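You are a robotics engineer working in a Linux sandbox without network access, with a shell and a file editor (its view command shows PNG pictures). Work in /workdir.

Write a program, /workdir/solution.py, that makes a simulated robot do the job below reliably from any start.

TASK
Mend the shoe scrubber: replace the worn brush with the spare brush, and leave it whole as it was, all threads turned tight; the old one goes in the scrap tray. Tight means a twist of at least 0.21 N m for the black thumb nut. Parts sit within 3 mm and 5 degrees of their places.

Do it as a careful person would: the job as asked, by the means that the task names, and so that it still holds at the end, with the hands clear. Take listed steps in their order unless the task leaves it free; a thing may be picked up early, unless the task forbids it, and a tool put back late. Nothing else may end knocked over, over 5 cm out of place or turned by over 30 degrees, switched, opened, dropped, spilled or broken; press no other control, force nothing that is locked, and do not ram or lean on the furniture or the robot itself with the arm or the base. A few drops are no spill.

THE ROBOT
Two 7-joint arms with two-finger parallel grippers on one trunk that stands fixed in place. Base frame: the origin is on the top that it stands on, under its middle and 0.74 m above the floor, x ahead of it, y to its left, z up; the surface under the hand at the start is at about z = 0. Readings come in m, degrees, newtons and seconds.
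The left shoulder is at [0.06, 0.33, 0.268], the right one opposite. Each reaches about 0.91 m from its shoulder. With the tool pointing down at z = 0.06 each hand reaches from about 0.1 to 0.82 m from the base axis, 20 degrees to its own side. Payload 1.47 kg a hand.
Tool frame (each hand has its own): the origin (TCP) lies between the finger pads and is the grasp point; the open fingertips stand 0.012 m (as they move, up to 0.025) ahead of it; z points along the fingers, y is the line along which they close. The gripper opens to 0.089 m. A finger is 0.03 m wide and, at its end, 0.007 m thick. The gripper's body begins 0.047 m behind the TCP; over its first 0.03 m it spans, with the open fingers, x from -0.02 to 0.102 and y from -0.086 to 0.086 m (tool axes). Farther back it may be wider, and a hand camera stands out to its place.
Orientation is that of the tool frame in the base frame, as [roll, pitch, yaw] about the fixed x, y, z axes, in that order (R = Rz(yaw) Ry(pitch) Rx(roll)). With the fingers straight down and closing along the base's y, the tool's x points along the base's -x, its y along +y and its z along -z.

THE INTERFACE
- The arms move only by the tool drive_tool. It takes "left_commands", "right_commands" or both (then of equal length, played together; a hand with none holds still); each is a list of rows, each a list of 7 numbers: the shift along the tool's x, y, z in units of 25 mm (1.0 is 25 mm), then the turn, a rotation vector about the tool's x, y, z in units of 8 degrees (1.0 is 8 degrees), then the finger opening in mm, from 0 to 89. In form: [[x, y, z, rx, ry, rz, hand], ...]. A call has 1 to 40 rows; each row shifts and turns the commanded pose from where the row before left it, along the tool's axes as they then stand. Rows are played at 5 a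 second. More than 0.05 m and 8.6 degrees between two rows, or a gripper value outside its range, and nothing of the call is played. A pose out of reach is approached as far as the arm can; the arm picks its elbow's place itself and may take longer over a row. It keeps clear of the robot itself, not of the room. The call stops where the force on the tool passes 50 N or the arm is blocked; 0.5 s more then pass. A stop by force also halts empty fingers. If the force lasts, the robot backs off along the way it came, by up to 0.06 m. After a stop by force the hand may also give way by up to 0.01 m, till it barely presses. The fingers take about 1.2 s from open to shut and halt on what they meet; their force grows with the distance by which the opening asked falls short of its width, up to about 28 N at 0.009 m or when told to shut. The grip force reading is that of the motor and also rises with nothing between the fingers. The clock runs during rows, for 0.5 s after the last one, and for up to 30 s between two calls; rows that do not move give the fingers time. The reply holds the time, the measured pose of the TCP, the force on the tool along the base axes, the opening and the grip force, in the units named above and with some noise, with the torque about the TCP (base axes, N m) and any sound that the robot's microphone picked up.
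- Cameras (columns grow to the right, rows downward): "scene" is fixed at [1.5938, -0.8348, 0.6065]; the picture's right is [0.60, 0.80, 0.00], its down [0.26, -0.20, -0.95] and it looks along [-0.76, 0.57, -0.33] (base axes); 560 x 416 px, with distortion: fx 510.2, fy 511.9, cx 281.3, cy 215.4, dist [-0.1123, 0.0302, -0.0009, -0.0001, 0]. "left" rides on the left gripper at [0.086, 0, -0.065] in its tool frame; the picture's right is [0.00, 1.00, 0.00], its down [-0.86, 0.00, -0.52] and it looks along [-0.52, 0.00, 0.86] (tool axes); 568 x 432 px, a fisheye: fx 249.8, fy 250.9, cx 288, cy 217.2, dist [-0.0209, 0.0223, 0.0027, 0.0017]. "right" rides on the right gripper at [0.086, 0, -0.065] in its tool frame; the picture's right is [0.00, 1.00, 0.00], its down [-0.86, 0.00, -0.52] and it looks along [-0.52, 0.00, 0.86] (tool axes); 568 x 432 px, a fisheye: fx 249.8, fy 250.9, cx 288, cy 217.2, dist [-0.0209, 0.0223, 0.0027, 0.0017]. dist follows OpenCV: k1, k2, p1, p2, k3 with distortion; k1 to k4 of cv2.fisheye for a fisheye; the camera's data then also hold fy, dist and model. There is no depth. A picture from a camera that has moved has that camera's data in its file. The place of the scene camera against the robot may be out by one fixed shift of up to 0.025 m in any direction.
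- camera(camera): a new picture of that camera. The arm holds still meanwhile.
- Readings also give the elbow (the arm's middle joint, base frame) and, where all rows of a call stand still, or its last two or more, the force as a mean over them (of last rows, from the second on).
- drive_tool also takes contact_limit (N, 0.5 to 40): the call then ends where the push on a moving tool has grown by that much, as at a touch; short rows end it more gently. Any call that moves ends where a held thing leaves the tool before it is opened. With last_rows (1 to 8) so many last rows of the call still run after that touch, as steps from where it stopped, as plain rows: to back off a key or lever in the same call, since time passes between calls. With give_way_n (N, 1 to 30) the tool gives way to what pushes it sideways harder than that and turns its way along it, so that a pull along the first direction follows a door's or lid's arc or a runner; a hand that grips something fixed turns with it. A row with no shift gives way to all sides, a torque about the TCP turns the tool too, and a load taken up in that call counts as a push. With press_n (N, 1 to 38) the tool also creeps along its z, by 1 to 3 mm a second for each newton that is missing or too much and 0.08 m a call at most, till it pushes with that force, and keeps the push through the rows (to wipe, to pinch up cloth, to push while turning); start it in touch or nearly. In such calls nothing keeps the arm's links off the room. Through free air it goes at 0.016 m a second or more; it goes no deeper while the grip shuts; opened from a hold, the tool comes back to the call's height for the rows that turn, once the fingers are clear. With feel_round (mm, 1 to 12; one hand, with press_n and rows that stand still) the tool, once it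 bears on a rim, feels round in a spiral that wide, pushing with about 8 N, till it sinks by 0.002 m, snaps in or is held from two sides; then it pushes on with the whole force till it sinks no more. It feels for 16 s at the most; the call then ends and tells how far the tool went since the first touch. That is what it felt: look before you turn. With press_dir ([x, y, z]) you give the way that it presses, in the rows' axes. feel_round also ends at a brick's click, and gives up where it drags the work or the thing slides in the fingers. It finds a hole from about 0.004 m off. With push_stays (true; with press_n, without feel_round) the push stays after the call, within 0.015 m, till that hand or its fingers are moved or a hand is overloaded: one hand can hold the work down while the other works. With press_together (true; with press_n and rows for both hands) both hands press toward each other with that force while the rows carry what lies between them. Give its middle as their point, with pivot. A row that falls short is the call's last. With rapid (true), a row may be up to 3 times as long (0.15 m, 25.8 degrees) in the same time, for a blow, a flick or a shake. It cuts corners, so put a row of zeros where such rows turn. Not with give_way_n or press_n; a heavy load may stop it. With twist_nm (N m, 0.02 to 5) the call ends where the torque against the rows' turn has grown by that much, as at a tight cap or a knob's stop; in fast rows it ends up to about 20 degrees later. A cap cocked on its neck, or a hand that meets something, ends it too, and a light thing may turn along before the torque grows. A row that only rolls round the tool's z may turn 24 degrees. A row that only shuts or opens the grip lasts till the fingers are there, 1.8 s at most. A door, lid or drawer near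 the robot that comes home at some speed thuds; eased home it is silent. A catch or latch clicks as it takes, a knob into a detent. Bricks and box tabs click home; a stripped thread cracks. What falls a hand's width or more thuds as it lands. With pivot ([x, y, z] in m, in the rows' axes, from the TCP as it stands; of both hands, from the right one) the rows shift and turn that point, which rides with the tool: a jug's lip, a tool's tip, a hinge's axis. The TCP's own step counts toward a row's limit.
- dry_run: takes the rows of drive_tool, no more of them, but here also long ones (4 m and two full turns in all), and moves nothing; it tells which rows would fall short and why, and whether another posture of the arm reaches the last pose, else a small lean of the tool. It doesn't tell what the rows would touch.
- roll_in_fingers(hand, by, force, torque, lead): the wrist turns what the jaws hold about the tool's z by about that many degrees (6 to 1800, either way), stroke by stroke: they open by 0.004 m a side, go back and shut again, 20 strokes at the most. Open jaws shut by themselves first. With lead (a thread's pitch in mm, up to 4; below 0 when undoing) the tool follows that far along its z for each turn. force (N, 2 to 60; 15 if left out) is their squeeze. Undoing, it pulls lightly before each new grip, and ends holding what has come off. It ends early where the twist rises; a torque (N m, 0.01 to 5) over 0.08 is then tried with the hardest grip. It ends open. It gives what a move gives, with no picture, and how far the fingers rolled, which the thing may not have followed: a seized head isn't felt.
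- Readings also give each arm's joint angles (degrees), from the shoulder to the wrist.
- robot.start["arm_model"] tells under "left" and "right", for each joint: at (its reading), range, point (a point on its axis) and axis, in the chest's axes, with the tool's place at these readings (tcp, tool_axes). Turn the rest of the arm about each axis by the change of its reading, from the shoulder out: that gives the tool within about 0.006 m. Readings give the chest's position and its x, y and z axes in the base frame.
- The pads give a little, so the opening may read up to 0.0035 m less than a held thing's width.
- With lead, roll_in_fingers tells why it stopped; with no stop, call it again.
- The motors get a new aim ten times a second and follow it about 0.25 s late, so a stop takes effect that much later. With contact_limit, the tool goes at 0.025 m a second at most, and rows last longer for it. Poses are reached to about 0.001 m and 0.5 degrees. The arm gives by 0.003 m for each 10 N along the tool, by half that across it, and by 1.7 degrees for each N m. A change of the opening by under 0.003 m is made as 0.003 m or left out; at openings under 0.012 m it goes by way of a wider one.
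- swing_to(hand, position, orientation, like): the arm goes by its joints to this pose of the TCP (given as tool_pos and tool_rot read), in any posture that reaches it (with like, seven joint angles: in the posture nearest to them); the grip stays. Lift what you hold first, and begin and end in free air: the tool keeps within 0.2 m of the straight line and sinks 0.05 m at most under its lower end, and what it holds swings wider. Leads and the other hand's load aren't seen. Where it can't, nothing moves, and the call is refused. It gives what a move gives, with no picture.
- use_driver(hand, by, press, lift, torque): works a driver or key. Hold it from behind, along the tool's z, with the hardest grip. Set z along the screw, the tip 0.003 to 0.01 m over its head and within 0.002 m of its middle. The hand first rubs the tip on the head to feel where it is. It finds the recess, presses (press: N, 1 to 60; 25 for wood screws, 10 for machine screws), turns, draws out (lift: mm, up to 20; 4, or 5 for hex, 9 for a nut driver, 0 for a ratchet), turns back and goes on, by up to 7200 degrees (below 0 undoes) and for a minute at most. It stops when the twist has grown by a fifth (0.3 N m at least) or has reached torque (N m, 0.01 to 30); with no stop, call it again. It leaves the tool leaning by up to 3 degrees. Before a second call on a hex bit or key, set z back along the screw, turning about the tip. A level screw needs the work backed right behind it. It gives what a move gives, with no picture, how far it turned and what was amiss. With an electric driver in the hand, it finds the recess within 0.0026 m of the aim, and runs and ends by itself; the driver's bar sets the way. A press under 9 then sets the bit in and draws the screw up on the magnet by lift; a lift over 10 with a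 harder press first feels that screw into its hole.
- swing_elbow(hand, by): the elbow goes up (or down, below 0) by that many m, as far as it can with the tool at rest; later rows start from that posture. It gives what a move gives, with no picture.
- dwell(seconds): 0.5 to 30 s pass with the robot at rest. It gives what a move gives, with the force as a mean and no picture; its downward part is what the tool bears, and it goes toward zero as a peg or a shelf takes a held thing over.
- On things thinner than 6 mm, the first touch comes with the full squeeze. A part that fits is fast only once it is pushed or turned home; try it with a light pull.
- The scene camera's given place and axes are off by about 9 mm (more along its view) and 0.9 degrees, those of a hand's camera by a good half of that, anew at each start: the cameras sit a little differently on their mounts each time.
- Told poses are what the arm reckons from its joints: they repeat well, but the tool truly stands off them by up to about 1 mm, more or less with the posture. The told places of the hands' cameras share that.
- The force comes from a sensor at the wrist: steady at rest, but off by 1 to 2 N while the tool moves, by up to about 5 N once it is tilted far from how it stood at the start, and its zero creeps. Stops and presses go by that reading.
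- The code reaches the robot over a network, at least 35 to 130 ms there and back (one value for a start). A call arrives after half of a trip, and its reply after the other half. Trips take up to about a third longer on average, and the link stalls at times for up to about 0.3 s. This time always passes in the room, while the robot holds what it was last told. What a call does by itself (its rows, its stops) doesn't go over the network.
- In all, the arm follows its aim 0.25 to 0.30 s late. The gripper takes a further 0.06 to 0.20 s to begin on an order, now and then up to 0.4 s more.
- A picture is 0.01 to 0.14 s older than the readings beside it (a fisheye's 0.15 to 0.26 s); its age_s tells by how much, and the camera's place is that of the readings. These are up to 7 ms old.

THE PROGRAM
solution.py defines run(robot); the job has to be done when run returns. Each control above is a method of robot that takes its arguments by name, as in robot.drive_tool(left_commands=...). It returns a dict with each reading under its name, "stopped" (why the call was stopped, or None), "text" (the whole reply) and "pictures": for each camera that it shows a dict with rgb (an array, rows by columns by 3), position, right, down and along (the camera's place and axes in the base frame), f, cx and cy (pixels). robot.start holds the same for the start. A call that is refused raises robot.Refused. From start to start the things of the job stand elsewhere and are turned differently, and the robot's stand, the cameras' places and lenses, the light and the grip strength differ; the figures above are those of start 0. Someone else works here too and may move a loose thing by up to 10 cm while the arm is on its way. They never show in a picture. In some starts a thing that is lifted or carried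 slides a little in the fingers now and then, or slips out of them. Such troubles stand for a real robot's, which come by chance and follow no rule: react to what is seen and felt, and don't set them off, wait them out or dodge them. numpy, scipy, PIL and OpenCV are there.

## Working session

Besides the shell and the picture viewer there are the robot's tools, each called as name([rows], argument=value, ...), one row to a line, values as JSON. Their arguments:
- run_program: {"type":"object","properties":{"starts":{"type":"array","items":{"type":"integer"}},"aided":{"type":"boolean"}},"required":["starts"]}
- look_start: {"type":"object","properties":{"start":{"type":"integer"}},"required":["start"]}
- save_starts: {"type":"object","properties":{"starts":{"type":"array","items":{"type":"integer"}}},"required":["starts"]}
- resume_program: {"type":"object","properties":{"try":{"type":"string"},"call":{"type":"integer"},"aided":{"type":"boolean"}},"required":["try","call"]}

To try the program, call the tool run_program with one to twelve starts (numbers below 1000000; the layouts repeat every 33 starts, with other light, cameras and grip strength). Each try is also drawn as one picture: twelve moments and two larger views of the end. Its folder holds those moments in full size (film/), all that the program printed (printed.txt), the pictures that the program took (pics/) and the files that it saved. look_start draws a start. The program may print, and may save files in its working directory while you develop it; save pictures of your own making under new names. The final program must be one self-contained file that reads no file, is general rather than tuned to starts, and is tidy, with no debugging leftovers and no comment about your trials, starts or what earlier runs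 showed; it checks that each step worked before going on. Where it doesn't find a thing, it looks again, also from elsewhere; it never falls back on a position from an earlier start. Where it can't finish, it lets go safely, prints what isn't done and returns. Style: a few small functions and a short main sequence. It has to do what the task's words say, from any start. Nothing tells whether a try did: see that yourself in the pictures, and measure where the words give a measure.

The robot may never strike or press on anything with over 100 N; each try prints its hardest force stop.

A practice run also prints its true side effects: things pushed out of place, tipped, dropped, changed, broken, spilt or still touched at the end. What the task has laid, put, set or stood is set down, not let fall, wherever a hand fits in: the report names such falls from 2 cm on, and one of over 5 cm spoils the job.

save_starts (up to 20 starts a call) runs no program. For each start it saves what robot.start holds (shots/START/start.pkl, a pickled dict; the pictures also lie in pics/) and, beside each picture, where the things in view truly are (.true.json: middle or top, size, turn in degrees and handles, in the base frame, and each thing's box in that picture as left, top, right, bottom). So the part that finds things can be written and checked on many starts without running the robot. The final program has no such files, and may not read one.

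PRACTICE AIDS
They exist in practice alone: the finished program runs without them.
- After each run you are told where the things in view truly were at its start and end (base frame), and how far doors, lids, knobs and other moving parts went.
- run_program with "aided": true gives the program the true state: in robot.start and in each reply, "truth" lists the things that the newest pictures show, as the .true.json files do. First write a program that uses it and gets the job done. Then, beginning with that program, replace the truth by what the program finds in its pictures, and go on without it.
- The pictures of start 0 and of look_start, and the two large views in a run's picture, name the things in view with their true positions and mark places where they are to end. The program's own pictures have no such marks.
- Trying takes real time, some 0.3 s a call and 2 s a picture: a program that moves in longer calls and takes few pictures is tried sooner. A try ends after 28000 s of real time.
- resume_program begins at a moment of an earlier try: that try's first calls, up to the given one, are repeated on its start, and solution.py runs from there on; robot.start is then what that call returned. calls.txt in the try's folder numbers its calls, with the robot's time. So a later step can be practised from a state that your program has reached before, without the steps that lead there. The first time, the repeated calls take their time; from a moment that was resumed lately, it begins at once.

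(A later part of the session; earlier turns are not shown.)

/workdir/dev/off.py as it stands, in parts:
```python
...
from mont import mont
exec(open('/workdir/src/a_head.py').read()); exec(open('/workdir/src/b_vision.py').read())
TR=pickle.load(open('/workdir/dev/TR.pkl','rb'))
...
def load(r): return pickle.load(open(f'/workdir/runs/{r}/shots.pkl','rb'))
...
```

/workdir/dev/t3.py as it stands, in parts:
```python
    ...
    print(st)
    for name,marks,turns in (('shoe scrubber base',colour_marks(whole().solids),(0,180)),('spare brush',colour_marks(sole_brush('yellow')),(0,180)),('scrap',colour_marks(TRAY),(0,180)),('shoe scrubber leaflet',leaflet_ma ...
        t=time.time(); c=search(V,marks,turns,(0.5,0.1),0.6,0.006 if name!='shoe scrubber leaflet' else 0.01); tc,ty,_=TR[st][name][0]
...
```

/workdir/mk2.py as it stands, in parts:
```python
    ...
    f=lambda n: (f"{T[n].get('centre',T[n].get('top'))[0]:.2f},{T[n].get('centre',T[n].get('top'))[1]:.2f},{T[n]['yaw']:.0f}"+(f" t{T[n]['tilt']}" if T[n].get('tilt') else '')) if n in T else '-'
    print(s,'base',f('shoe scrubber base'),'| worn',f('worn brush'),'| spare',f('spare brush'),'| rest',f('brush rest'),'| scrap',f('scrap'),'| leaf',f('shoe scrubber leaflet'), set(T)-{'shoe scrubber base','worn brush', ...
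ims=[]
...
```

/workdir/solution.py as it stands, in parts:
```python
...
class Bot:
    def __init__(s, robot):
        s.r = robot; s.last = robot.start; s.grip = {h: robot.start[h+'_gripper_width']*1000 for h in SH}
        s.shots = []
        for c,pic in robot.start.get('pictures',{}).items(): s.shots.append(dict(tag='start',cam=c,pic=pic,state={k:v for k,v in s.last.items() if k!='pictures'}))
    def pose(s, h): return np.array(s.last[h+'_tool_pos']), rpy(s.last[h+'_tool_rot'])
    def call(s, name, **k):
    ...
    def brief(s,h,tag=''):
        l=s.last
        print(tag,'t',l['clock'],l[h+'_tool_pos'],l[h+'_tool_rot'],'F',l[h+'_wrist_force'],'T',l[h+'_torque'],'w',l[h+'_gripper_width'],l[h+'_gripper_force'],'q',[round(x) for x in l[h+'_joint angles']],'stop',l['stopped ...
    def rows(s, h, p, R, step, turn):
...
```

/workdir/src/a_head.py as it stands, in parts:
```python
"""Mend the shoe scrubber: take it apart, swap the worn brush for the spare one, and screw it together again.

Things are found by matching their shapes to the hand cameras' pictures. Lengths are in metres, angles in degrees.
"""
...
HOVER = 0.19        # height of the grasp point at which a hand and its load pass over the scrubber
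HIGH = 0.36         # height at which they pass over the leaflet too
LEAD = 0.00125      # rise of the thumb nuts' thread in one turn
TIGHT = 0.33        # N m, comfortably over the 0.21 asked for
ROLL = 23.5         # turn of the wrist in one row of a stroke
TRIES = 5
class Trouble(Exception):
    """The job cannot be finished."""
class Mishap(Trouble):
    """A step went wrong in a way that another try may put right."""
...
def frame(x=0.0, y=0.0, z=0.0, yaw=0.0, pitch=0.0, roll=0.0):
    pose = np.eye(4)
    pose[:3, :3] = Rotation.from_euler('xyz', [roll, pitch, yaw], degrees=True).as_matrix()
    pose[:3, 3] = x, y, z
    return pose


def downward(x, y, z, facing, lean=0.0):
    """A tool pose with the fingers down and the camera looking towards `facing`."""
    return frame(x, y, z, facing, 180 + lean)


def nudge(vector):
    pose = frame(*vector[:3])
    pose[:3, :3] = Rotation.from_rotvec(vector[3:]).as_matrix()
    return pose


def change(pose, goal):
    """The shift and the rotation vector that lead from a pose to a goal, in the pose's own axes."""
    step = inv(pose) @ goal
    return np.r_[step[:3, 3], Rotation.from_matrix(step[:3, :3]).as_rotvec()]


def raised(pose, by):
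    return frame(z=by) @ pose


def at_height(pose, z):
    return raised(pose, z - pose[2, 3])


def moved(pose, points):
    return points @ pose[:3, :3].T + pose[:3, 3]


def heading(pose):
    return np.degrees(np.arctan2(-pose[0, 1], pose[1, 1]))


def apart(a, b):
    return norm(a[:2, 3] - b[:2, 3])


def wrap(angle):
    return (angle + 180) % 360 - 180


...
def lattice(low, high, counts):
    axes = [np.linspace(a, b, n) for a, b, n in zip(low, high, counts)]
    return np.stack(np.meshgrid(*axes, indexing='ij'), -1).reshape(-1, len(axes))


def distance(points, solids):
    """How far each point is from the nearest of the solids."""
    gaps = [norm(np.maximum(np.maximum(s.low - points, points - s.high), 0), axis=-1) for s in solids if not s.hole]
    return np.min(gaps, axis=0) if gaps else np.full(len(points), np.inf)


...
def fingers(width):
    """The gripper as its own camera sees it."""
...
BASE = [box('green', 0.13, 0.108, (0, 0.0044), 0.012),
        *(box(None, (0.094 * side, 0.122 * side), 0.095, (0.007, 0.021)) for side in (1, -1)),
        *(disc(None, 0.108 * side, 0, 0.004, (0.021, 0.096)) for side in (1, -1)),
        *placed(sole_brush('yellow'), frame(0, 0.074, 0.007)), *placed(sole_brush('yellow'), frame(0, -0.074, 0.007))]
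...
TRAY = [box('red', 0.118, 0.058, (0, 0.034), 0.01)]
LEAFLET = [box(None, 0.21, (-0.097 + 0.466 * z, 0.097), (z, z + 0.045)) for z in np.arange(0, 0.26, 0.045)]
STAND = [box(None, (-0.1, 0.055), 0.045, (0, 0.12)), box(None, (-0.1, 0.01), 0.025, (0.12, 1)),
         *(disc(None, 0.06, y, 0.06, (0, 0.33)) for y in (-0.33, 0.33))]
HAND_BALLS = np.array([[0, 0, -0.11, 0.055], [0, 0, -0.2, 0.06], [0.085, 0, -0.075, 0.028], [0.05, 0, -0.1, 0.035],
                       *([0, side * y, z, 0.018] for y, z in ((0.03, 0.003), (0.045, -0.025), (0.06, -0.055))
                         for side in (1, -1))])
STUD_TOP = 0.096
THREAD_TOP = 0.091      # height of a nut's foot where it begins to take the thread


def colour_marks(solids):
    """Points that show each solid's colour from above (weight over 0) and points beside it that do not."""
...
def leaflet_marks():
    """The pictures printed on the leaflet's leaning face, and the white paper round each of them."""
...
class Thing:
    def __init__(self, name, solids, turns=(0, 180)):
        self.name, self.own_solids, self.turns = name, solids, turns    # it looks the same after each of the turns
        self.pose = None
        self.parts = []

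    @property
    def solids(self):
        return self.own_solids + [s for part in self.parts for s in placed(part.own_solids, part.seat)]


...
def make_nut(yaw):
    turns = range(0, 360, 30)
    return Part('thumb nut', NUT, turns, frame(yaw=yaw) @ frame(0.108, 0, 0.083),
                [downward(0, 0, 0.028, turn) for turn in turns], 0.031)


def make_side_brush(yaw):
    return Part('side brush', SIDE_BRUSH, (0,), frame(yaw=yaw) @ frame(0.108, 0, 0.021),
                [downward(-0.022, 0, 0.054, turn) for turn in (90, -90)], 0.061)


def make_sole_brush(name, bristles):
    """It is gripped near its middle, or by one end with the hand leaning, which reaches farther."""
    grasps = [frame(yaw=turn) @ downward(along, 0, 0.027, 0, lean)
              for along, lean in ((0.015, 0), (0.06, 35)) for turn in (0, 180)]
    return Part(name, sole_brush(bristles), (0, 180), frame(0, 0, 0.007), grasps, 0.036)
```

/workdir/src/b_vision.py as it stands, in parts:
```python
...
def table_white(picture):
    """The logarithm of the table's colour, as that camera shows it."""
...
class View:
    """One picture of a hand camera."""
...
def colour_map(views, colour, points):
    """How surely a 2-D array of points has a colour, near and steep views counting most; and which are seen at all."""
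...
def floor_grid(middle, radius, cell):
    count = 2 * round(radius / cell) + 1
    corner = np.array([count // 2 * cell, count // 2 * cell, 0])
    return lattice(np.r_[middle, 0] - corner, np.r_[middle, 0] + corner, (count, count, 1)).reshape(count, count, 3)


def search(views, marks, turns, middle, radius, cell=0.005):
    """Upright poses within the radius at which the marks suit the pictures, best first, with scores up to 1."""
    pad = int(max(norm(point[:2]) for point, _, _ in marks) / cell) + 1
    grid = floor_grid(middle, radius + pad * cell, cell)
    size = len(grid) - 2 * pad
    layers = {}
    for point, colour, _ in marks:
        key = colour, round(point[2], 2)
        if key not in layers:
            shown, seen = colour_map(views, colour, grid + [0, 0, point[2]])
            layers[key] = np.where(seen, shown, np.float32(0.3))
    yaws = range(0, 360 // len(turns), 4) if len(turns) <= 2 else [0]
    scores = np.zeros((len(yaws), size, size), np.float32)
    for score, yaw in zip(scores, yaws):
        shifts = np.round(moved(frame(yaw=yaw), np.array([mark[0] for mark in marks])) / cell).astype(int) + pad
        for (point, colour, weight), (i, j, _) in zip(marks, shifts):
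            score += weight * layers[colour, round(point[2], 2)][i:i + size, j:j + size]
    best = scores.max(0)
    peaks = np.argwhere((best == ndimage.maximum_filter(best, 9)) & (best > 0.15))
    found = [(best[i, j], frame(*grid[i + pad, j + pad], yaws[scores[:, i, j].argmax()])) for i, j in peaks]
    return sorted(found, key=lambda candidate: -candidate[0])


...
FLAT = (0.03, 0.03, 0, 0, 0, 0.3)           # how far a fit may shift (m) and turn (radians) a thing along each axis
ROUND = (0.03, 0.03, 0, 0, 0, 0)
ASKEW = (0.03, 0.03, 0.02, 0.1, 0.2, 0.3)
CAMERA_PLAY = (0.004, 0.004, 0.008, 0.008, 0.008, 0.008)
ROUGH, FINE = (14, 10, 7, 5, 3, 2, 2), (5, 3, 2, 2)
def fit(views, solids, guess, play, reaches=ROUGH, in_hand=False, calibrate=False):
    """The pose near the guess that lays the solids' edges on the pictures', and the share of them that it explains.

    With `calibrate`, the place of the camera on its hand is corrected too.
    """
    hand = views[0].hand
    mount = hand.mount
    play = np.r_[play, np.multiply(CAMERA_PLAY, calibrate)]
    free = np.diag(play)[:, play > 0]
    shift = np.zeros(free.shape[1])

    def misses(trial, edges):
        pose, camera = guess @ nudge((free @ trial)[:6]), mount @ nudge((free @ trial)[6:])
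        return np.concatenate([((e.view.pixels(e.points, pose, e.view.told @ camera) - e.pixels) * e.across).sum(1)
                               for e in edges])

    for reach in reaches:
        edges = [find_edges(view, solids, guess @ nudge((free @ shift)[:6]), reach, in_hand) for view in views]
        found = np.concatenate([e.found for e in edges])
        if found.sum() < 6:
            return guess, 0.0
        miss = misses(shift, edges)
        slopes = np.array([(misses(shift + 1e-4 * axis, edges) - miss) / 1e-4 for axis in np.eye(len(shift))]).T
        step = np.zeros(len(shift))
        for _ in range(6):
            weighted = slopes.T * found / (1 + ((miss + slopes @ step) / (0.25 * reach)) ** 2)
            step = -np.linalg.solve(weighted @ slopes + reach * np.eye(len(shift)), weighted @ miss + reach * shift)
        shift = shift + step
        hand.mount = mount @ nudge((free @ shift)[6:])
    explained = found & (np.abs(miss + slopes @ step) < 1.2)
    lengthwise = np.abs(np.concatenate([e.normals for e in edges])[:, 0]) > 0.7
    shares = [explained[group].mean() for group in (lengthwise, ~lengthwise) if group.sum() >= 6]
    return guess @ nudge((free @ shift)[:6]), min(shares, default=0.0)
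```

```bash
cd /workdir/src; python3 - <<'EOF'
s=open('a_head.py').read()
s=s.replace('''    """How far each point is from the nearest of the solids."""
    gaps = [norm(np.maximum(np.maximum(s.low - points, points - s.high), 0), axis=-1) for s in solids if not s.hole]
    return np.min(gaps, axis=0) if gaps else np.full(len(points), np.inf)
''','''    """How far each point (in space, or in plan) is from the nearest of the solids."""
    low, high = (np.array([solid[end][:points.shape[-1]] for solid in solids]) for end in (1, 2))
    points = points[..., None, :]
    return norm(np.maximum(low - points, points - high).clip(0), axis=-1).min(-1)
''')
s=s.replace('''        self.pose = None
        self.parts = []
''','''        self.pose = None
        self.level = True       # known to stand flat
        self.parts = []
''')
s=s.replace("STUD_TOP = 0.096\n","STUD_TOP = 0.096\nNUT_SEAT = 0.083\n").replace("frame(0.108, 0, 0.083)","frame(0.108, 0, NUT_SEAT)")
open('a_head.py','w').write(s)
s=open('b_vision.py').read()
s=s.replace('''def search(views, marks, turns, middle, radius, cell=0.005):
    """Upright poses within the radius at which the marks suit the pictures, best first, with scores up to 1."""
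    pad = int(max(norm(point[:2]) for point, _, _ in marks) / cell) + 1
    grid = floor_grid(middle, radius + pad * cell, cell)''','''def search(views, marks, turns, near, radius, cell=0.005):
    """Upright poses round a given one at which the marks suit the pictures, best first, with scores up to 1."""
    pad = int(max(norm(point[:2]) for point, _, _ in marks) / cell) + 1
    grid = floor_grid(near[:2, 3], radius + pad * cell, cell)''')
s=s.replace("    yaws = range(0, 360 // len(turns), 4) if len(turns) <= 2 else [0]\n","    yaws = heading(near) + (np.arange(-180, 180, 4 * len(turns)) / len(turns) if len(turns) <= 2 else np.zeros(1))\n")
s=s.replace('''CAMERA_PLAY =''','''SLIDE = (0.01, 0.001, 0.005, 0, 0.1, 0.02)   # the same for a load, in the axes of the tool
CAMERA_PLAY =''')
s=s.replace('''    With `calibrate`, the place of the camera on its hand is corrected too.
''','''    A load moves about the grasp point. With `calibrate`, the place of the camera on its hand is corrected too.
''')
s=s.replace('''    shift = np.zeros(free.shape[1])

    def misses(trial, edges):
        pose, camera = guess @ nudge((free @ trial)[:6]), mount @ nudge((free @ trial)[6:])
''','''    shift = np.zeros(free.shape[1])
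    pivot = views[0].tool if in_hand else guess

    def posed(trial):
        return pivot @ nudge((free @ trial)[:6]) @ inv(pivot) @ guess

    def misses(trial, edges):
        pose, camera = posed(trial), mount @ nudge((free @ trial)[6:])
''')
s=s.replace("guess @ nudge((free @ shift)[:6]), reach","posed(shift), reach").replace("return guess @ nudge((free @ shift)[:6]), min","return posed(shift), min")
open('b_vision.py','w').write(s)
EOF
cat > c_hand.py <<'EOF'

# ---------------------------------------------------------------- moving

class Hand:
    """One arm with its gripper, its camera and what it holds."""

    def __init__(self, robot, name, side):
        self.robot, self.name, self.side = robot, name, side
        self.readings = robot.start
        self.shoulder = np.array([0.06, 0.33 * side, 0.268])
        self.home = downward(0.145, 0.65 * side, HIGH, 180 + 75 * side)
        self.mount = np.eye(4)
        self.white = table_white(robot.start['pictures'][name])
        self.opening = self.width
        self.load = self.held = None    # the part in the fingers, and its pose in the tool's frame

    def reading(self, name):
        return self.readings[f'{self.name}_{name}']

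    @property
    def pose(self):
        return frame(*self.reading('tool_pos'), *self.reading('tool_rot')[::-1])

    @property
    def width(self):
        return self.reading('gripper_width')

    def bearing(self, pose):
        x, y = pose[:2, 3] - self.shoulder[:2]
        return np.degrees(np.arctan2(y, x))

    def wind(self, pose):
        """How far the wrist is turned from the middle of its range at this pose."""
        return wrap(heading(pose) - self.bearing(pose) - 180)

    def wound(self, point, wind, lean=0.0):
        return downward(*point, self.bearing(frame(*point)) + 180 + wind, lean)

    def strain(self, pose):
        """How awkward a pose is for the arm, with the way down to it; infinite if out of reach."""
        outward = pose[:3, 3] - self.shoulder
        radius = norm(outward[:2])
        crank = np.cross(np.cross(pose[:3, 2], outward * [1, 1, 0]), pose[:3, 2])
        wrist = outward - 0.25 * pose[:3, 2] - 0.076 * crank / norm(crank)
        stretch = max(norm(wrist), norm(wrist + [0, 0, max(HOVER - pose[2, 3], 0)]))
        if stretch > 0.628 or radius < 0.17 or abs(self.wind(pose)) > 160:
            return np.inf
        return ((radius - 0.42) / 0.2) ** 2 + (self.wind(pose) / 120) ** 2 + 20 * (1 + pose[2, 2])

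    def look(self):
        self.readings = self.robot.camera(camera=self.name)
        return View(self, self.readings['pictures'][self.name])

    def drive(self, steps, **limits):
        """Play steps given in the tool's axes. Tells whether they were cut short; notices a load that is lost."""
        rows = [[*map(float, np.r_[step[:3] / 0.025, np.degrees(step[3:]) / 8]), 1000 * self.opening] for step in steps]
        for first in range(0, len(rows), 40):
            self.readings = self.robot.drive_tool(**{f'{self.name}_commands': rows[first:first + 40]}, **limits)
            if self.readings['stopped']:
                break
        if self.load and self.width < self.load.width - 0.007:
            part, self.load = self.load, None
            part.pose, part.level = frame(*(self.pose @ self.held)[:2, 3], 0, heading(self.pose @ self.held)), False
            raise Mishap(f'the {part.name} slipped out of the fingers')
        return bool(self.readings['stopped'])

    def follow(self, poses, **limits):
        steps = [change(a, b) for a, b in zip([self.pose, *poses], poses)]
        return self.drive(steps + [STILL] * ('rapid' in limits), **limits)

    def move(self, goal, speed=0.1, **limits):
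        """Go straight to a pose near by."""
        start, whole = self.pose, change(self.pose, goal)
        count = int(max(norm(whole[:3]) / (speed / 5), np.degrees(norm(whole[3:])) / 8)) + 1
        return self.follow([start @ nudge(whole * (k + 1) / count) for k in range(count)], **limits)

    def creep(self, goal, force=6, speed=0.025):
        """Go slowly to a pose near by. Tells whether something was touched on the way."""
        return self.move(goal, speed, contact_limit=force)

    def path(self, goal):
        """Poses on the way to a far goal that keep off the shoulder and turn the wrist within its range."""
        start = self.pose
        joint = self.side * self.reading('joint angles')[6]
        spin = self.wind(goal) - joint - wrap(self.wind(start) - joint) + wrap(self.bearing(goal) - self.bearing(start))
        tilt = change(frame(yaw=spin) @ start, goal) * [0, 0, 0, 1, 1, 1]
        ends = np.array([start[:3, 3], goal[:3, 3]]) - self.shoulder
        nearest = min(0.26, *norm(ends[:, :2], axis=1))
        step, turn = (0.035, 8) if self.load else (0.06, 20)
        count = int(max(norm(ends[1] - ends[0]) / step, (abs(spin) + np.degrees(norm(tilt))) / turn)) + 1
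        poses = []
        for share in np.arange(1, count + 1) / count:
            point = ends[0] + share * (ends[1] - ends[0])
            point[:2] *= max(1, nearest / norm(point[:2]))
            poses.append(frame(yaw=spin * share) @ start @ nudge(tilt * share))
            poses[-1][:3, 3] = point + self.shoulder
        return poses

    def rise(self, height=HOVER):
        if self.pose[2, 3] < height - 0.005:
            self.move(at_height(self.pose, height), 0.12)

    def grip(self, opening):
        self.opening = opening
        self.drive([STILL])

    def let_go(self):
        """Open the fingers round a load that rests on something, and draw the hand up."""
        part, self.load = self.load, None
        part.pose = self.pose @ self.held
        self.grip(part.width + 0.014)
        self.rise()

    def twist(self, angle, row=ROLL, **limits):
        """Turn a nut anticlockwise by an angle, following its thread. Tells whether a limit ended the turn."""
        count = int(abs(angle) / row) + 1
        step = -np.array([0, 0, LEAD * angle / 360, 0, 0, np.radians(angle)]) / count
        return self.drive([STILL] + [step] * count + [STILL] * 2, rapid=row > 8, **limits)


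STILL = np.zeros(6)

EOF
cat > d_job.py <<'EOF'

# ---------------------------------------------------------------- the bench

TABLE = frame(0.5, 0.1)
LOOKOUTS = [((0.36, 0.36), (0.36, -0.22)), ((0.3, 0.1), (0.55, -0.2)), ((0.35, 0.6), (0.3, -0.4))]


class Bench:
    """What is where on the table, and how the hands get about over it."""

    def __init__(self, robot):
        self.hands = [Hand(robot, 'left', 1), Hand(robot, 'right', -1)]
        self.nuts = [make_nut(yaw) for yaw in (0, 180)]
        self.side_brushes = [make_side_brush(yaw) for yaw in (0, 180)]
        self.worn, self.spare = make_sole_brush('worn brush', 'brown'), make_sole_brush('spare brush', 'yellow')
        self.spare.level = False
        self.scrubber = Thing('scrubber', BASE)
        self.scrubber.parts = [*self.nuts, *self.side_brushes, self.worn]
        self.tray, self.leaflet = Thing('scrap tray', TRAY), Thing('leaflet', LEAFLET, (0,))
        self.stand = Thing('robot', STAND)
        self.stand.pose = np.eye(4)
        self.grid = floor_grid(TABLE[:2, 3], 0.6, 0.01)
        self.bare = None    # the cells of the grid where the table top is seen

    def things(self, but=()):
        """All that stands on the table by itself."""
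        skipped = [*but, *self.scrubber.parts, *(hand.load for hand in self.hands)]
        return [thing for thing in (self.stand, self.leaflet, self.scrubber, self.tray, self.worn, self.spare,
                                    *self.nuts, *self.side_brushes) if thing.pose is not None and thing not in skipped]

    def holder(self, part):
        return self.scrubber if part in self.scrubber.parts else part

    def pose_of(self, part):
        return self.scrubber.pose @ part.seat if part in self.scrubber.parts else part.pose

    def seats(self, part):
        return [self.scrubber.pose @ part.seat @ frame(yaw=turn) for turn in part.turns]

    def tray_places(self, _):
        return [self.tray.pose @ frame(x, y, 0.004, turn)
                for x in (0, -0.018, 0.018) for y in (0, -0.016, 0.016) for turn in (0, 180)]

    def room(self, poses, balls=HAND_BALLS, but=()):
        """The least gap between the hand, at any of the poses, and the things round it."""
        middles = np.array([moved(pose, balls[:, :3]) for pose in poses])
        return min((distance(moved(inv(thing.pose), middles), thing.solids) - balls[:, 3]).min()
                   for thing in self.things(but))

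    def effort(self, hand, pose, but=()):
        """How awkward and how cramped a pose is; infinite if the hand cannot come down to it."""
        strain = hand.strain(pose)
        if strain == np.inf:
            return strain
        room = self.room([pose, at_height(pose, max(HOVER, pose[2, 3]))], but=but)
        return strain + (max(0.03 - room, 0) / 0.012) ** 2 if room > 0 else np.inf

    def travel(self, hand, goal):
        """Fly to a pose in free air, no higher than needed, with the other hand out of the way."""
        for other in self.hands:
            if other is not hand and apart(other.pose, other.home) > 0.02:
                self.fly(other, other.home)
        self.fly(hand, goal)

    def fly(self, hand, goal):
        hand.rise()
        balls = HAND_BALLS
        for solid in hand.load.solids if hand.load else ():
            corners = moved(hand.held, lattice(solid.low, solid.high, (2, 2, 2)))
            balls = np.r_[balls, np.c_[corners, np.zeros(8)]]
        for height in (0, 0.27, HIGH):
            if self.room([at_height(pose, max(pose[2, 3], height)) for pose in hand.path(goal)], balls) > 0.025:
                break
        hand.rise(height)
        hand.follow(hand.path(at_height(goal, max(goal[2, 3], height))), rapid=True)
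        if height > goal[2, 3]:
            hand.move(goal)
        if norm(change(hand.pose, goal)[:3]) > 0.02:
            raise Mishap(f'the {hand.name} hand did not get where it was sent')

    def look_round(self, hand, place, height, lean=0.0):
        """Three views from over a place, each facing another way."""
        views = []
        for wind in np.array([1, 0, -1]) * np.copysign(110, hand.wind(hand.pose)):
            poses = [hand.wound([*place[:2, 3], z], wind, lean) for z in np.arange(height, HIGH + 0.05, 0.04)]
            self.travel(hand, next((pose for pose in poses if self.room([pose]) > 0.02), poses[-1]))
            views.append(hand.look())
        return views

    def candidates(self, views, thing, near, radius):
        """Likely poses of a thing, leaving out those where another is known to stand."""
        others = [other for other in self.things(but=[thing, self.tray]) if other.level or other is self.spare]
        found = search(views, colour_marks(thing.solids), thing.turns, near, radius)
        return [(score, pose) for score, pose in found if all(
            distance((inv(other.pose) @ pose)[:2, 3], other.solids) > 0.005 for other in others)]

    def survey(self):
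        """Find the scrubber, the spare, the tray, the leaflet and the bare table, from more places if need be."""
        views = []
        for hand in self.hands:
            hand.rise(HIGH)
        for lookouts in LOOKOUTS:
            for hand, place in zip(self.hands, lookouts):
                views += self.look_round(hand, frame(*place), HIGH + 0.03, lean=-15)
                found = search(views[-3:], leaflet_marks(), self.leaflet.turns, TABLE, 0.6, 0.008)
                if self.leaflet.pose is None and found and found[0][0] > 0.68:
                    self.leaflet.pose = found[0][1]
            for thing, least in ((self.scrubber, 0.25), (self.tray, 0.4), (self.spare, 0.4)):
                found = self.candidates(views, thing, TABLE, 0.6)
                thing.pose = found[0][1] if found and found[0][0] > least else None
            missing = [thing.name for thing in (self.scrubber, self.tray, self.spare) if thing.pose is None]
            if not missing and self.leaflet.pose is not None:
                break
        if missing:
            raise Trouble(f'the {" and the ".join(missing)} cannot be found')
        self.bare = (colour_map(views, 'pale', self.grid)[0] > 0.6) & (self.grid[..., 0] > 0.08)

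    def calibrate(self, hand):
        """Learn how the camera sits on the hand from three views of the scrubber."""
        if hand.strain(hand.wound(self.scrubber.pose[:3, 3], 0)) < 1.3:
            views = self.look_round(hand, self.scrubber.pose, HOVER)
            found = self.candidates(views, self.scrubber, self.scrubber.pose, 0.13)
            if found:
                self.scrubber.pose = found[0][1]
            pose, share = fit(views, self.scrubber.solids, self.scrubber.pose, FLAT, calibrate=True)
            if share < 0.5:
                hand.mount = np.eye(4)
                raise Mishap('the views of the scrubber do not agree')
            self.scrubber.pose = pose

    def sight(self, views, thing, radius):
        """Find a thing afresh in the views. Tells whether it is there."""
        for _, guess in self.candidates(views, thing, thing.pose, radius)[:3]:
            if thing.level:
                fits = [fit(views, thing.solids, guess, FLAT if len(thing.turns) <= 2 else ROUND)]
            else:
                fits = [fit(views, thing.solids, guess @ frame(z=0.008, pitch=pitch), ASKEW) for pitch in (0, -10, 10)]
            pose, share = max(fits, key=lambda result: result[1])
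            if share > 0.4:
                thing.pose = pose
                return True
        return False

    def locate(self, hand, thing):
        """Measure where a thing is from over it; if it is gone, look for it from higher up."""
        if self.sight([hand.look()] if thing.level else self.look_round(hand, thing.pose, HOVER), thing, 0.12):
            return
        found = self.candidates(self.look_round(hand, thing.pose, HIGH), thing, thing.pose, 0.3)
        if found:
            thing.pose = found[0][1]
        raise Mishap(f'the {thing.name} is not to be seen where it was')

    def confirm(self, view, thing):
        """Refine a thing's pose from close by."""
        pose, share = fit([view], thing.solids, thing.pose, FLAT if len(thing.turns) <= 2 else ROUND, FINE)
        if share < 0.3:
            raise Mishap(f'the {thing.name} has been moved')
        thing.pose = pose

    def parking_places(self, hand):
        """Poses on clear table for the hand's load, with room for the fingers, the nearest and roomiest first."""
        clear = self.bare.copy()
        for thing in self.things():
            clear &= distance(moved(inv(thing.pose), self.grid)[..., :2], thing.solids) > 0
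        room = ndimage.distance_transform_edt(np.pad(clear, 1))[1:-1, 1:-1] * 0.01
        jaws = moved(inv(hand.held), np.array([[0, side * (hand.load.width / 2 + 0.02), 0] for side in (1, -1)]))
        footprint = np.concatenate([jaws, *(lattice(s.low, s.high, (4, 4, 1)) for s in hand.load.solids[:3])])
        reach = norm(self.grid[..., :2] - hand.shoulder[:2], axis=-1)
        way = norm(self.grid[..., :2] - hand.pose[:2, 3], axis=-1)
        places = []
        for yaw in range(0, 360, 15):
            shifts = np.round(moved(frame(yaw=yaw), footprint)[:, :2] / 0.01).astype(int)
            least = np.min([np.roll(room, -shift, (0, 1)) for shift in np.unique(shifts, axis=0)], axis=0)
            cost = way / 0.1 + (0.05 - least).clip(0) / 0.01 + ((reach - 0.42) / 0.2) ** 2
            cost[(least < 0.02) | (reach < 0.24) | (reach > 0.64)] = np.inf
            for i, j in np.argwhere((cost == ndimage.minimum_filter(cost, 5)) & (cost < np.inf)):
                pose = frame(*self.grid[i, j], yaw)
                places.append((cost[i, j] + self.effort(hand, pose @ inv(hand.held)), pose))
        return [pose for cost, pose in sorted(places, key=lambda place: place[0]) if cost < np.inf]

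    def best_grasp(self, part, pose, goals):
        """The hand and grasp that take a part at a pose most easily, and whether they also reach one of the goals."""
        options = []
        for hand in self.hands:
            for grasp in part.grasps:
                taking = self.effort(hand, pose @ grasp, but=[self.holder(part)])
                if taking < np.inf:
                    leaving = min(self.effort(hand, goal @ grasp, but=[part, self.tray]) for goal in goals)
                    options.append((taking + min(leaving, 99), hand, grasp, leaving < np.inf))
        return min(options, key=lambda option: option[0])[1:] if options else (None, None, False)


# ---------------------------------------------------------------- the steps of the job

def check_load(hand, view):
    """Measure how the load sits in the fingers."""
    pose, share = fit([view], hand.load.solids, view.tool @ hand.held, SLIDE, in_hand=True)
    if share > 0.3:
        hand.held = inv(view.tool) @ pose


def take(bench, part, goals):
    """Grip a part in a way that suits its goals, free it and lift it. Returns the hand that has it."""
    holder = bench.holder(part)
    hand, grasp, _ = bench.best_grasp(part, bench.pose_of(part), goals(part))
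    if hand is None:
        raise Trouble(f'no hand can get at the {part.name}')
    hand.opening = part.width + 0.019
    planned = bench.pose_of(part) @ grasp
    bench.travel(hand, at_height(planned, HOVER))
    bench.locate(hand, holder)
    goal = bench.pose_of(part) @ grasp
    if apart(goal, planned) > 0.04 or bench.effort(hand, goal, but=[holder]) == np.inf:
        raise Mishap(f'the {part.name} has been moved')
    bench.travel(hand, at_height(goal, HOVER))
    if hand.creep(raised(goal, 0.045)):
        raise Mishap(f'something is in the way over the {part.name}')
    bench.confirm(hand.look(), holder)
    goal = bench.pose_of(part) @ grasp
    hand.move(raised(goal, 0.045))
    if hand.creep(goal, 5):
        if hand.pose[2, 3] > goal[2, 3] + 0.008:
            raise Mishap(f'the fingers do not get round the {part.name}')
        hand.move(raised(hand.pose, 0.002))
    hand.grip(part.width - 0.012)
    if abs(hand.width - part.width) > 0.004:
        hand.grip(part.width + 0.019)
        raise Mishap(f'the fingers missed the {part.name}')
    held = frame(z=hand.pose[2, 3] - goal[2, 3]) @ inv(grasp)
    if part.threaded and holder is not part:
        unscrew(bench, hand, part)
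    hand.load, hand.held = part, held
    if holder is not part:
        bench.scrubber.parts.remove(part)
    if hand.creep(raised(hand.pose, 0.02 if holder is part else max(STUD_TOP - part.seat[2, 3], 0.02)), 12):
        raise Trouble(f'the {part.name} does not come away')
    hand.rise()
    return hand


def set_down(bench, hand, pose):
    """Lower the load till it stands at a pose, and let go of it."""
    part = hand.load
    bench.travel(hand, at_height(pose @ inv(hand.held), HOVER))
    check_load(hand, hand.look())
    goal = pose @ inv(hand.held)
    hand.move(at_height(goal, HOVER))
    touched = hand.creep(raised(goal, 0.008), 5) or hand.creep(raised(goal, -0.008), 4, speed=0.008)
    if not touched or abs(hand.pose[2, 3] - goal[2, 3]) > 0.007:
        bench.bare &= norm(bench.grid - pose[:3, 3], axis=-1) > 0.05
        raise Mishap(f'the {part.name} found no footing')
    hand.let_go()
    part.pose, part.level = pose, True


def park(bench, hand, goals):
    """Stand the load on clear table, where it can be taken again for one of its goals."""
    part = hand.load
    for pose in bench.parking_places(hand)[:60]:
        if bench.best_grasp(part, pose, goals(part))[2]:
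            set_down(bench, hand, pose)
            return bench.locate(hand, part)
    raise Trouble(f'there is no room to put the {part.name} down')


def bring(bench, part, goals):
    """Carry a part to over the handiest of its goals, changing the grip on the way if it does not suit any."""
    for _ in range(TRIES):
        hand = next((hand for hand in bench.hands if hand.load is part), None) or take(bench, part, goals)
        efforts = [bench.effort(hand, goal @ inv(hand.held), but=[bench.tray]) for goal in goals(part)]
        if min(efforts) < np.inf:
            choice = int(np.argmin(efforts))
            bench.travel(hand, at_height(goals(part)[choice] @ inv(hand.held), HOVER))
            return hand, choice
        park(bench, hand, goals)
    raise Trouble(f'the {part.name} cannot be brought to its place')


def stroke_range(bench, hand):
    """The wrist's turns between which the hand can swing round a nut without meeting anything."""
    ends = []
    for way in (-1, 1):
        wind = np.clip(hand.wind(hand.pose), -141, 141)
        while abs(wind) < 141 or wind * way < 0:
            further = np.clip(wind + 12 * way, -141, 141)
            if bench.room([hand.wound(hand.pose[:3, 3], further)], but=[bench.scrubber]) < 0.012:
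                break
            wind = further
        ends.append(wind)
    return ends


def regrip(hand, nut, axis, wind):
    """Open the fingers, swing the wrist back and be ready to shut them on the nut again."""
    hand.grip(nut.width + 0.011)
    hand.follow(hand.path(hand.wound([*axis, nut.seat[2, 3] + 0.028], wind)), rapid=True)
    hand.opening = nut.width - 0.012


def unscrew(bench, hand, nut):
    """Undo a gripped nut, stroke by stroke, till a light pull lifts it off its stud."""
    axis = bench.pose_of(nut)[:2, 3]
    first, last = stroke_range(bench, hand)
    for _ in range(int(12 * 360 / (last - first + 20))):
        angle = last - hand.wind(hand.pose)
        hand.twist(angle)
        nut.seat[2, 3] = min(nut.seat[2, 3] + LEAD * angle / 360, THREAD_TOP)
        if nut.seat[2, 3] == THREAD_TOP and not hand.creep(raised(hand.pose, 0.008), 4, speed=0.005):
            return
        regrip(hand, nut, axis, first)
    raise Trouble('a thumb nut does not come off')


def tighten(hand, room):
    """Turn a gripped nut on in small steps, by `room` degrees at most. Tells whether it bears the full twist."""
    slack, twists = hand.reading('torque')[2], []
    for _ in range(int(room / 4)):
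        hand.twist(-4, row=8)
        twists.append(hand.reading('torque')[2] - slack)
        if len(twists) >= 3 and np.mean(twists[-3:]) >= TIGHT:
            return True
        if len(twists) >= 12 and np.mean(twists[-8:]) < 0.05:
            break
    return False


def screw_on(bench, hand, nut):
    """Run a nut down its stud, slowly towards the end, and tighten it."""
    axis = bench.pose_of(nut)[:2, 3]
    last, first = stroke_range(bench, hand)
    for _ in range(int(12 * 360 / (first - last + 20))):
        start = hand.wind(hand.pose)
        met = hand.twist(last - start, row=ROLL if nut.seat[2, 3] > NUT_SEAT + 1.2 * LEAD else 8, twist_nm=0.1)
        nut.seat[2, 3] = max(nut.seat[2, 3] + LEAD * (hand.wind(hand.pose) - start) / 360, NUT_SEAT)
        regrip(hand, nut, axis, first)
        if met and tighten(hand, first - last):
            nut.seat[2, 3] = NUT_SEAT
            hand.grip(nut.width + 0.014)
            return hand.rise()
    raise Trouble('a thumb nut does not get tight')


def line_up(bench, hand, choice, height):
    """Hold the load true over its seat, judged by one picture of both. Returns the tool's pose when it is home."""
    for _ in range(3):
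        goal = bench.seats(hand.load)[choice] @ inv(hand.held)
        if hand.creep(raised(goal, height)):
            raise Mishap(f'something is in the way of the {hand.load.name}')
        view = hand.look()
        check_load(hand, view)
        bench.confirm(view, bench.scrubber)
        goal = bench.seats(hand.load)[choice] @ inv(hand.held)
        if apart(goal, hand.pose) < 0.0007 and norm(change(hand.pose, goal)[3:]) < 0.012:
            break
    return goal


def slide_home(hand, goal):
    """Lower the load on to its pins or stud, feeling for the hole if it lands beside it."""
    for feel in (True, False):
        if not hand.creep(raised(goal, 0.004), 7, speed=0.015):
            hand.creep(raised(goal, -0.004), 7, speed=0.006)
        if hand.pose[2, 3] < goal[2, 3] + 0.0025:
            return
        if feel:
            hand.drive([STILL] * 2, press_n=8, feel_round=4)
            goal = at_height(hand.pose, goal[2, 3])
    raise Mishap(f'the {hand.load.name} does not go home')


def take_off(bench, part):
    hand = next((hand for hand in bench.hands if hand.load is part), None) or take(bench, part, bench.seats)
    park(bench, hand, bench.seats)


def scrap(bench, part):
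    hand, choice = bring(bench, part, bench.tray_places)
    bench.locate(hand, bench.tray)
    pose = bench.tray_places(part)[choice]
    if bench.effort(hand, pose @ inv(hand.held), but=[bench.tray]) == np.inf:
        raise Mishap('the scrap tray has been moved')
    set_down(bench, hand, pose)
    bench.locate(hand, part)
    if not in_tray(bench, part):
        raise Mishap(f'the {part.name} is not in the scrap tray')


def in_tray(bench, part):
    ends = moved(inv(bench.tray.pose) @ part.pose, np.array([[-0.08, 0, 0], [0.08, 0, 0]]))
    return distance(ends, TRAY).max() < 0.004


def put_on(bench, part):
    hand, choice = bring(bench, part, bench.seats)
    bench.locate(hand, bench.scrubber)
    bench.travel(hand, at_height(bench.seats(part)[choice] @ inv(hand.held), HOVER))
    check_load(hand, hand.look())
    entry = 0.035 if part is bench.spare else STUD_TOP + 0.008 - part.seat[2, 3]
    slide_home(hand, line_up(bench, hand, choice, entry))
    bench.scrubber.parts.append(part)
    if part.threaded:
        hand.load = None
        screw_on(bench, hand, part)
    else:
        hand.let_go()


def persist(step, bench, subject):
    """Do a step of the job, beginning it anew from what is then to be seen whenever it goes wrong."""
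    for tries_left in reversed(range(TRIES)):
        try:
            return step(bench, subject)
        except Mishap as mishap:
            if not tries_left:
                raise
            print(f'Trying again: {mishap}.')


def withdraw(bench):
    """Put down whatever is still held, and take the hands away."""
    for hand in bench.hands:
        try:
            if hand.load:
                hand.rise()
                set_down(bench, hand, (bench.parking_places(hand) or [at_height(hand.pose @ hand.held, 0)])[0])
        except Trouble:
            if hand.load:
                hand.let_go()
        hand.grip(0.08)
        hand.rise(HIGH)


def run(robot):
    bench = Bench(robot)
    steps = [*((take_off, part, f'taking off a {part.name}') for part in bench.nuts + bench.side_brushes),
             (scrap, bench.worn, 'putting the worn brush in the scrap tray'),
             (put_on, bench.spare, 'fitting the spare brush'),
             *((put_on, part, f'putting back a {part.name}') for part in bench.side_brushes + bench.nuts)]
    try:
        bench.survey()
        for hand in reversed(bench.hands):
            persist(Bench.calibrate, bench, hand)
        while steps:
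            persist(steps[0][0], bench, steps[0][1])
            steps.pop(0)
        print('The scrubber is mended.')
    except (Trouble, robot.Refused) as trouble:
        print(f'Stopped: {trouble}. Not done: {", ".join(step[2] for step in steps)}.')
    withdraw(bench)
EOF
cat > z_debug.py <<'EOF'


# ======== debug wrapper
import sys, pickle, time, traceback
_run=run; _L=None; _shots=[]; _B=[None]; _truth=[[]]
def _show(T): return '(%.1f %.1f %.1f|%.1f %.1f %.1f)'%(*(T[:3,3]*1000),*Rotation.from_matrix(T[:3,:3]).as_euler('xyz',degrees=True))
def _log(*a): print(*a,file=_L); _L.flush()
def _tr(name):
    key={'thumb nut':'black thumb nut','side brush':'green side brush','scrubber':'shoe scrubber base','scrap tray':'scrap'}.get(name,name)
    return [(t['centre'],t['yaw'],t.get('tilt')) for t in _truth[0] if t['name']==key]
class _R:
    def __init__(s,r): s.r=r; s.start=r.start; s.Refused=r.Refused; s.n=0; s.t=0
    def camera(s,camera):
        o=s.r.camera(camera=camera); s.n+=1; s.t=o['clock']
        if o.get('truth'): _truth[0]=o['truth']
        h=[h for h in _B[0].hands if h.name==camera][0]
        _shots.append(dict(tag=sys._getframe(2).f_code.co_name,cam=camera,pic=o['pictures'][camera],state={k:v for k,v in o.items() if k!='pictures'},mount=h.mount.copy(),load=h.load and h.load.name,held=h.held))
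        _log('  #%d t%.0f look %d %s'%(s.n,s.t,len(_shots)-1,_shots[-1]['tag'])); return o
    def drive_tool(s,**k):
        o=s.r.drive_tool(**k); s.n+=1; s.t=o['clock']; h='left' if 'left_commands' in k else 'right'
        f=sys._getframe(2); names=[]
        while f and len(names)<3:
            if f.f_code.co_name not in('follow','move','w','travel'): names.append(f.f_code.co_name)
            f=f.f_back
        note=' | '.join(l for l in o['text'].split('\n') if l and not l.startswith(('left_','right_','chest','clock')) and 'joints allow' not in l)
        _log('  #%d t%.0f %s %s n%d'%(s.n,s.t,h[0],'<'.join(names),len(k[h+'_commands'])),np.round(np.array(o[h+'_tool_pos'])*1000,1).tolist(),o[h+'_tool_rot'],'F',o[h+'_wrist_force'],'Tz',o[h+'_torque'][2],'w',o[h+'_gripper_width'],'q',[round(x) for x in o[h+'_joint angles']],note[:330])
        return o
def _wrap(owner,name,after=None):
    fn=owner[name] if isinstance(owner,dict) else getattr(owner,name)
    def w(*a,**k):
        if after is None: _log('>>',name,[getattr(x,'name','') for x in a[1:3]])
        try: r=fn(*a,**k)
        except Trouble as e:
            if not getattr(e,'seen',0): _log('!!',name,repr(e)); e.seen=1
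            raise
        if after: after(r,*a,**k)
        return r
    if isinstance(owner,dict): owner[name]=w
    else: setattr(owner,name,w)
def run(robot):
    global _L
    _L=open('log.txt','w'); G=globals()
    for n in ('take','park','set_down','scrap','put_on','take_off','unscrew','screw_on','slide_home','withdraw'): _wrap(G,n)
    _wrap(Bench,'__init__',lambda r,b,*a:_B.__setitem__(0,b))
    _wrap(Bench,'survey',lambda r,b:_log('survey',[(t.name,_show(t.pose)) for t in b.things()]))
    _wrap(Bench,'calibrate',lambda r,b,h:_log('mount',h.name,_show(h.mount)))
    _wrap(G,'fit',lambda r,v,s,g,p,*a,**k:_log('   fit',sys._getframe(2).f_code.co_name,len(v),_show(g),'->',_show(r[0]),'share %.2f'%r[1]))
    _wrap(G,'search',lambda r,*a,**k:_log('   search',[(round(float(s),2),int(p[0,3]*1000),int(p[1,3]*1000),int(heading(p))) for s,p in r[:4]]))
    _wrap(G,'check_load',lambda r,h,v:_log('   held',_show(h.held),_tr(h.load.name)))
    _wrap(Bench,'sight',lambda r,b,v,t,rad:_log('   sight',t.name,r,_tr(t.name)))
    try: _run(_R(robot))
    except Exception: _log(traceback.format_exc()); print(traceback.format_exc()[-600:])
    finally:
        pickle.dump(_shots,open('shots.pkl','wb')); pickle.dump(getattr(_B[0],'bare',None),open('bare.pkl','wb'))
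EOF
cat > mk.sh <<'EOF'
#!/bin/bash
cd /workdir/src
cat a_head.py b_vision.py c_hand.py d_job.py > ../clean.py
if [ "$1" = clean ]; then cp ../clean.py ../solution.py; else cat ../clean.py z_debug.py $1 > ../solution.py; fi
python3 -m py_compile ../solution.py && wc -l ../clean.py
EOF
chmod +x mk.sh; ./mk.sh
```

```text
1020 ../clean.py
```

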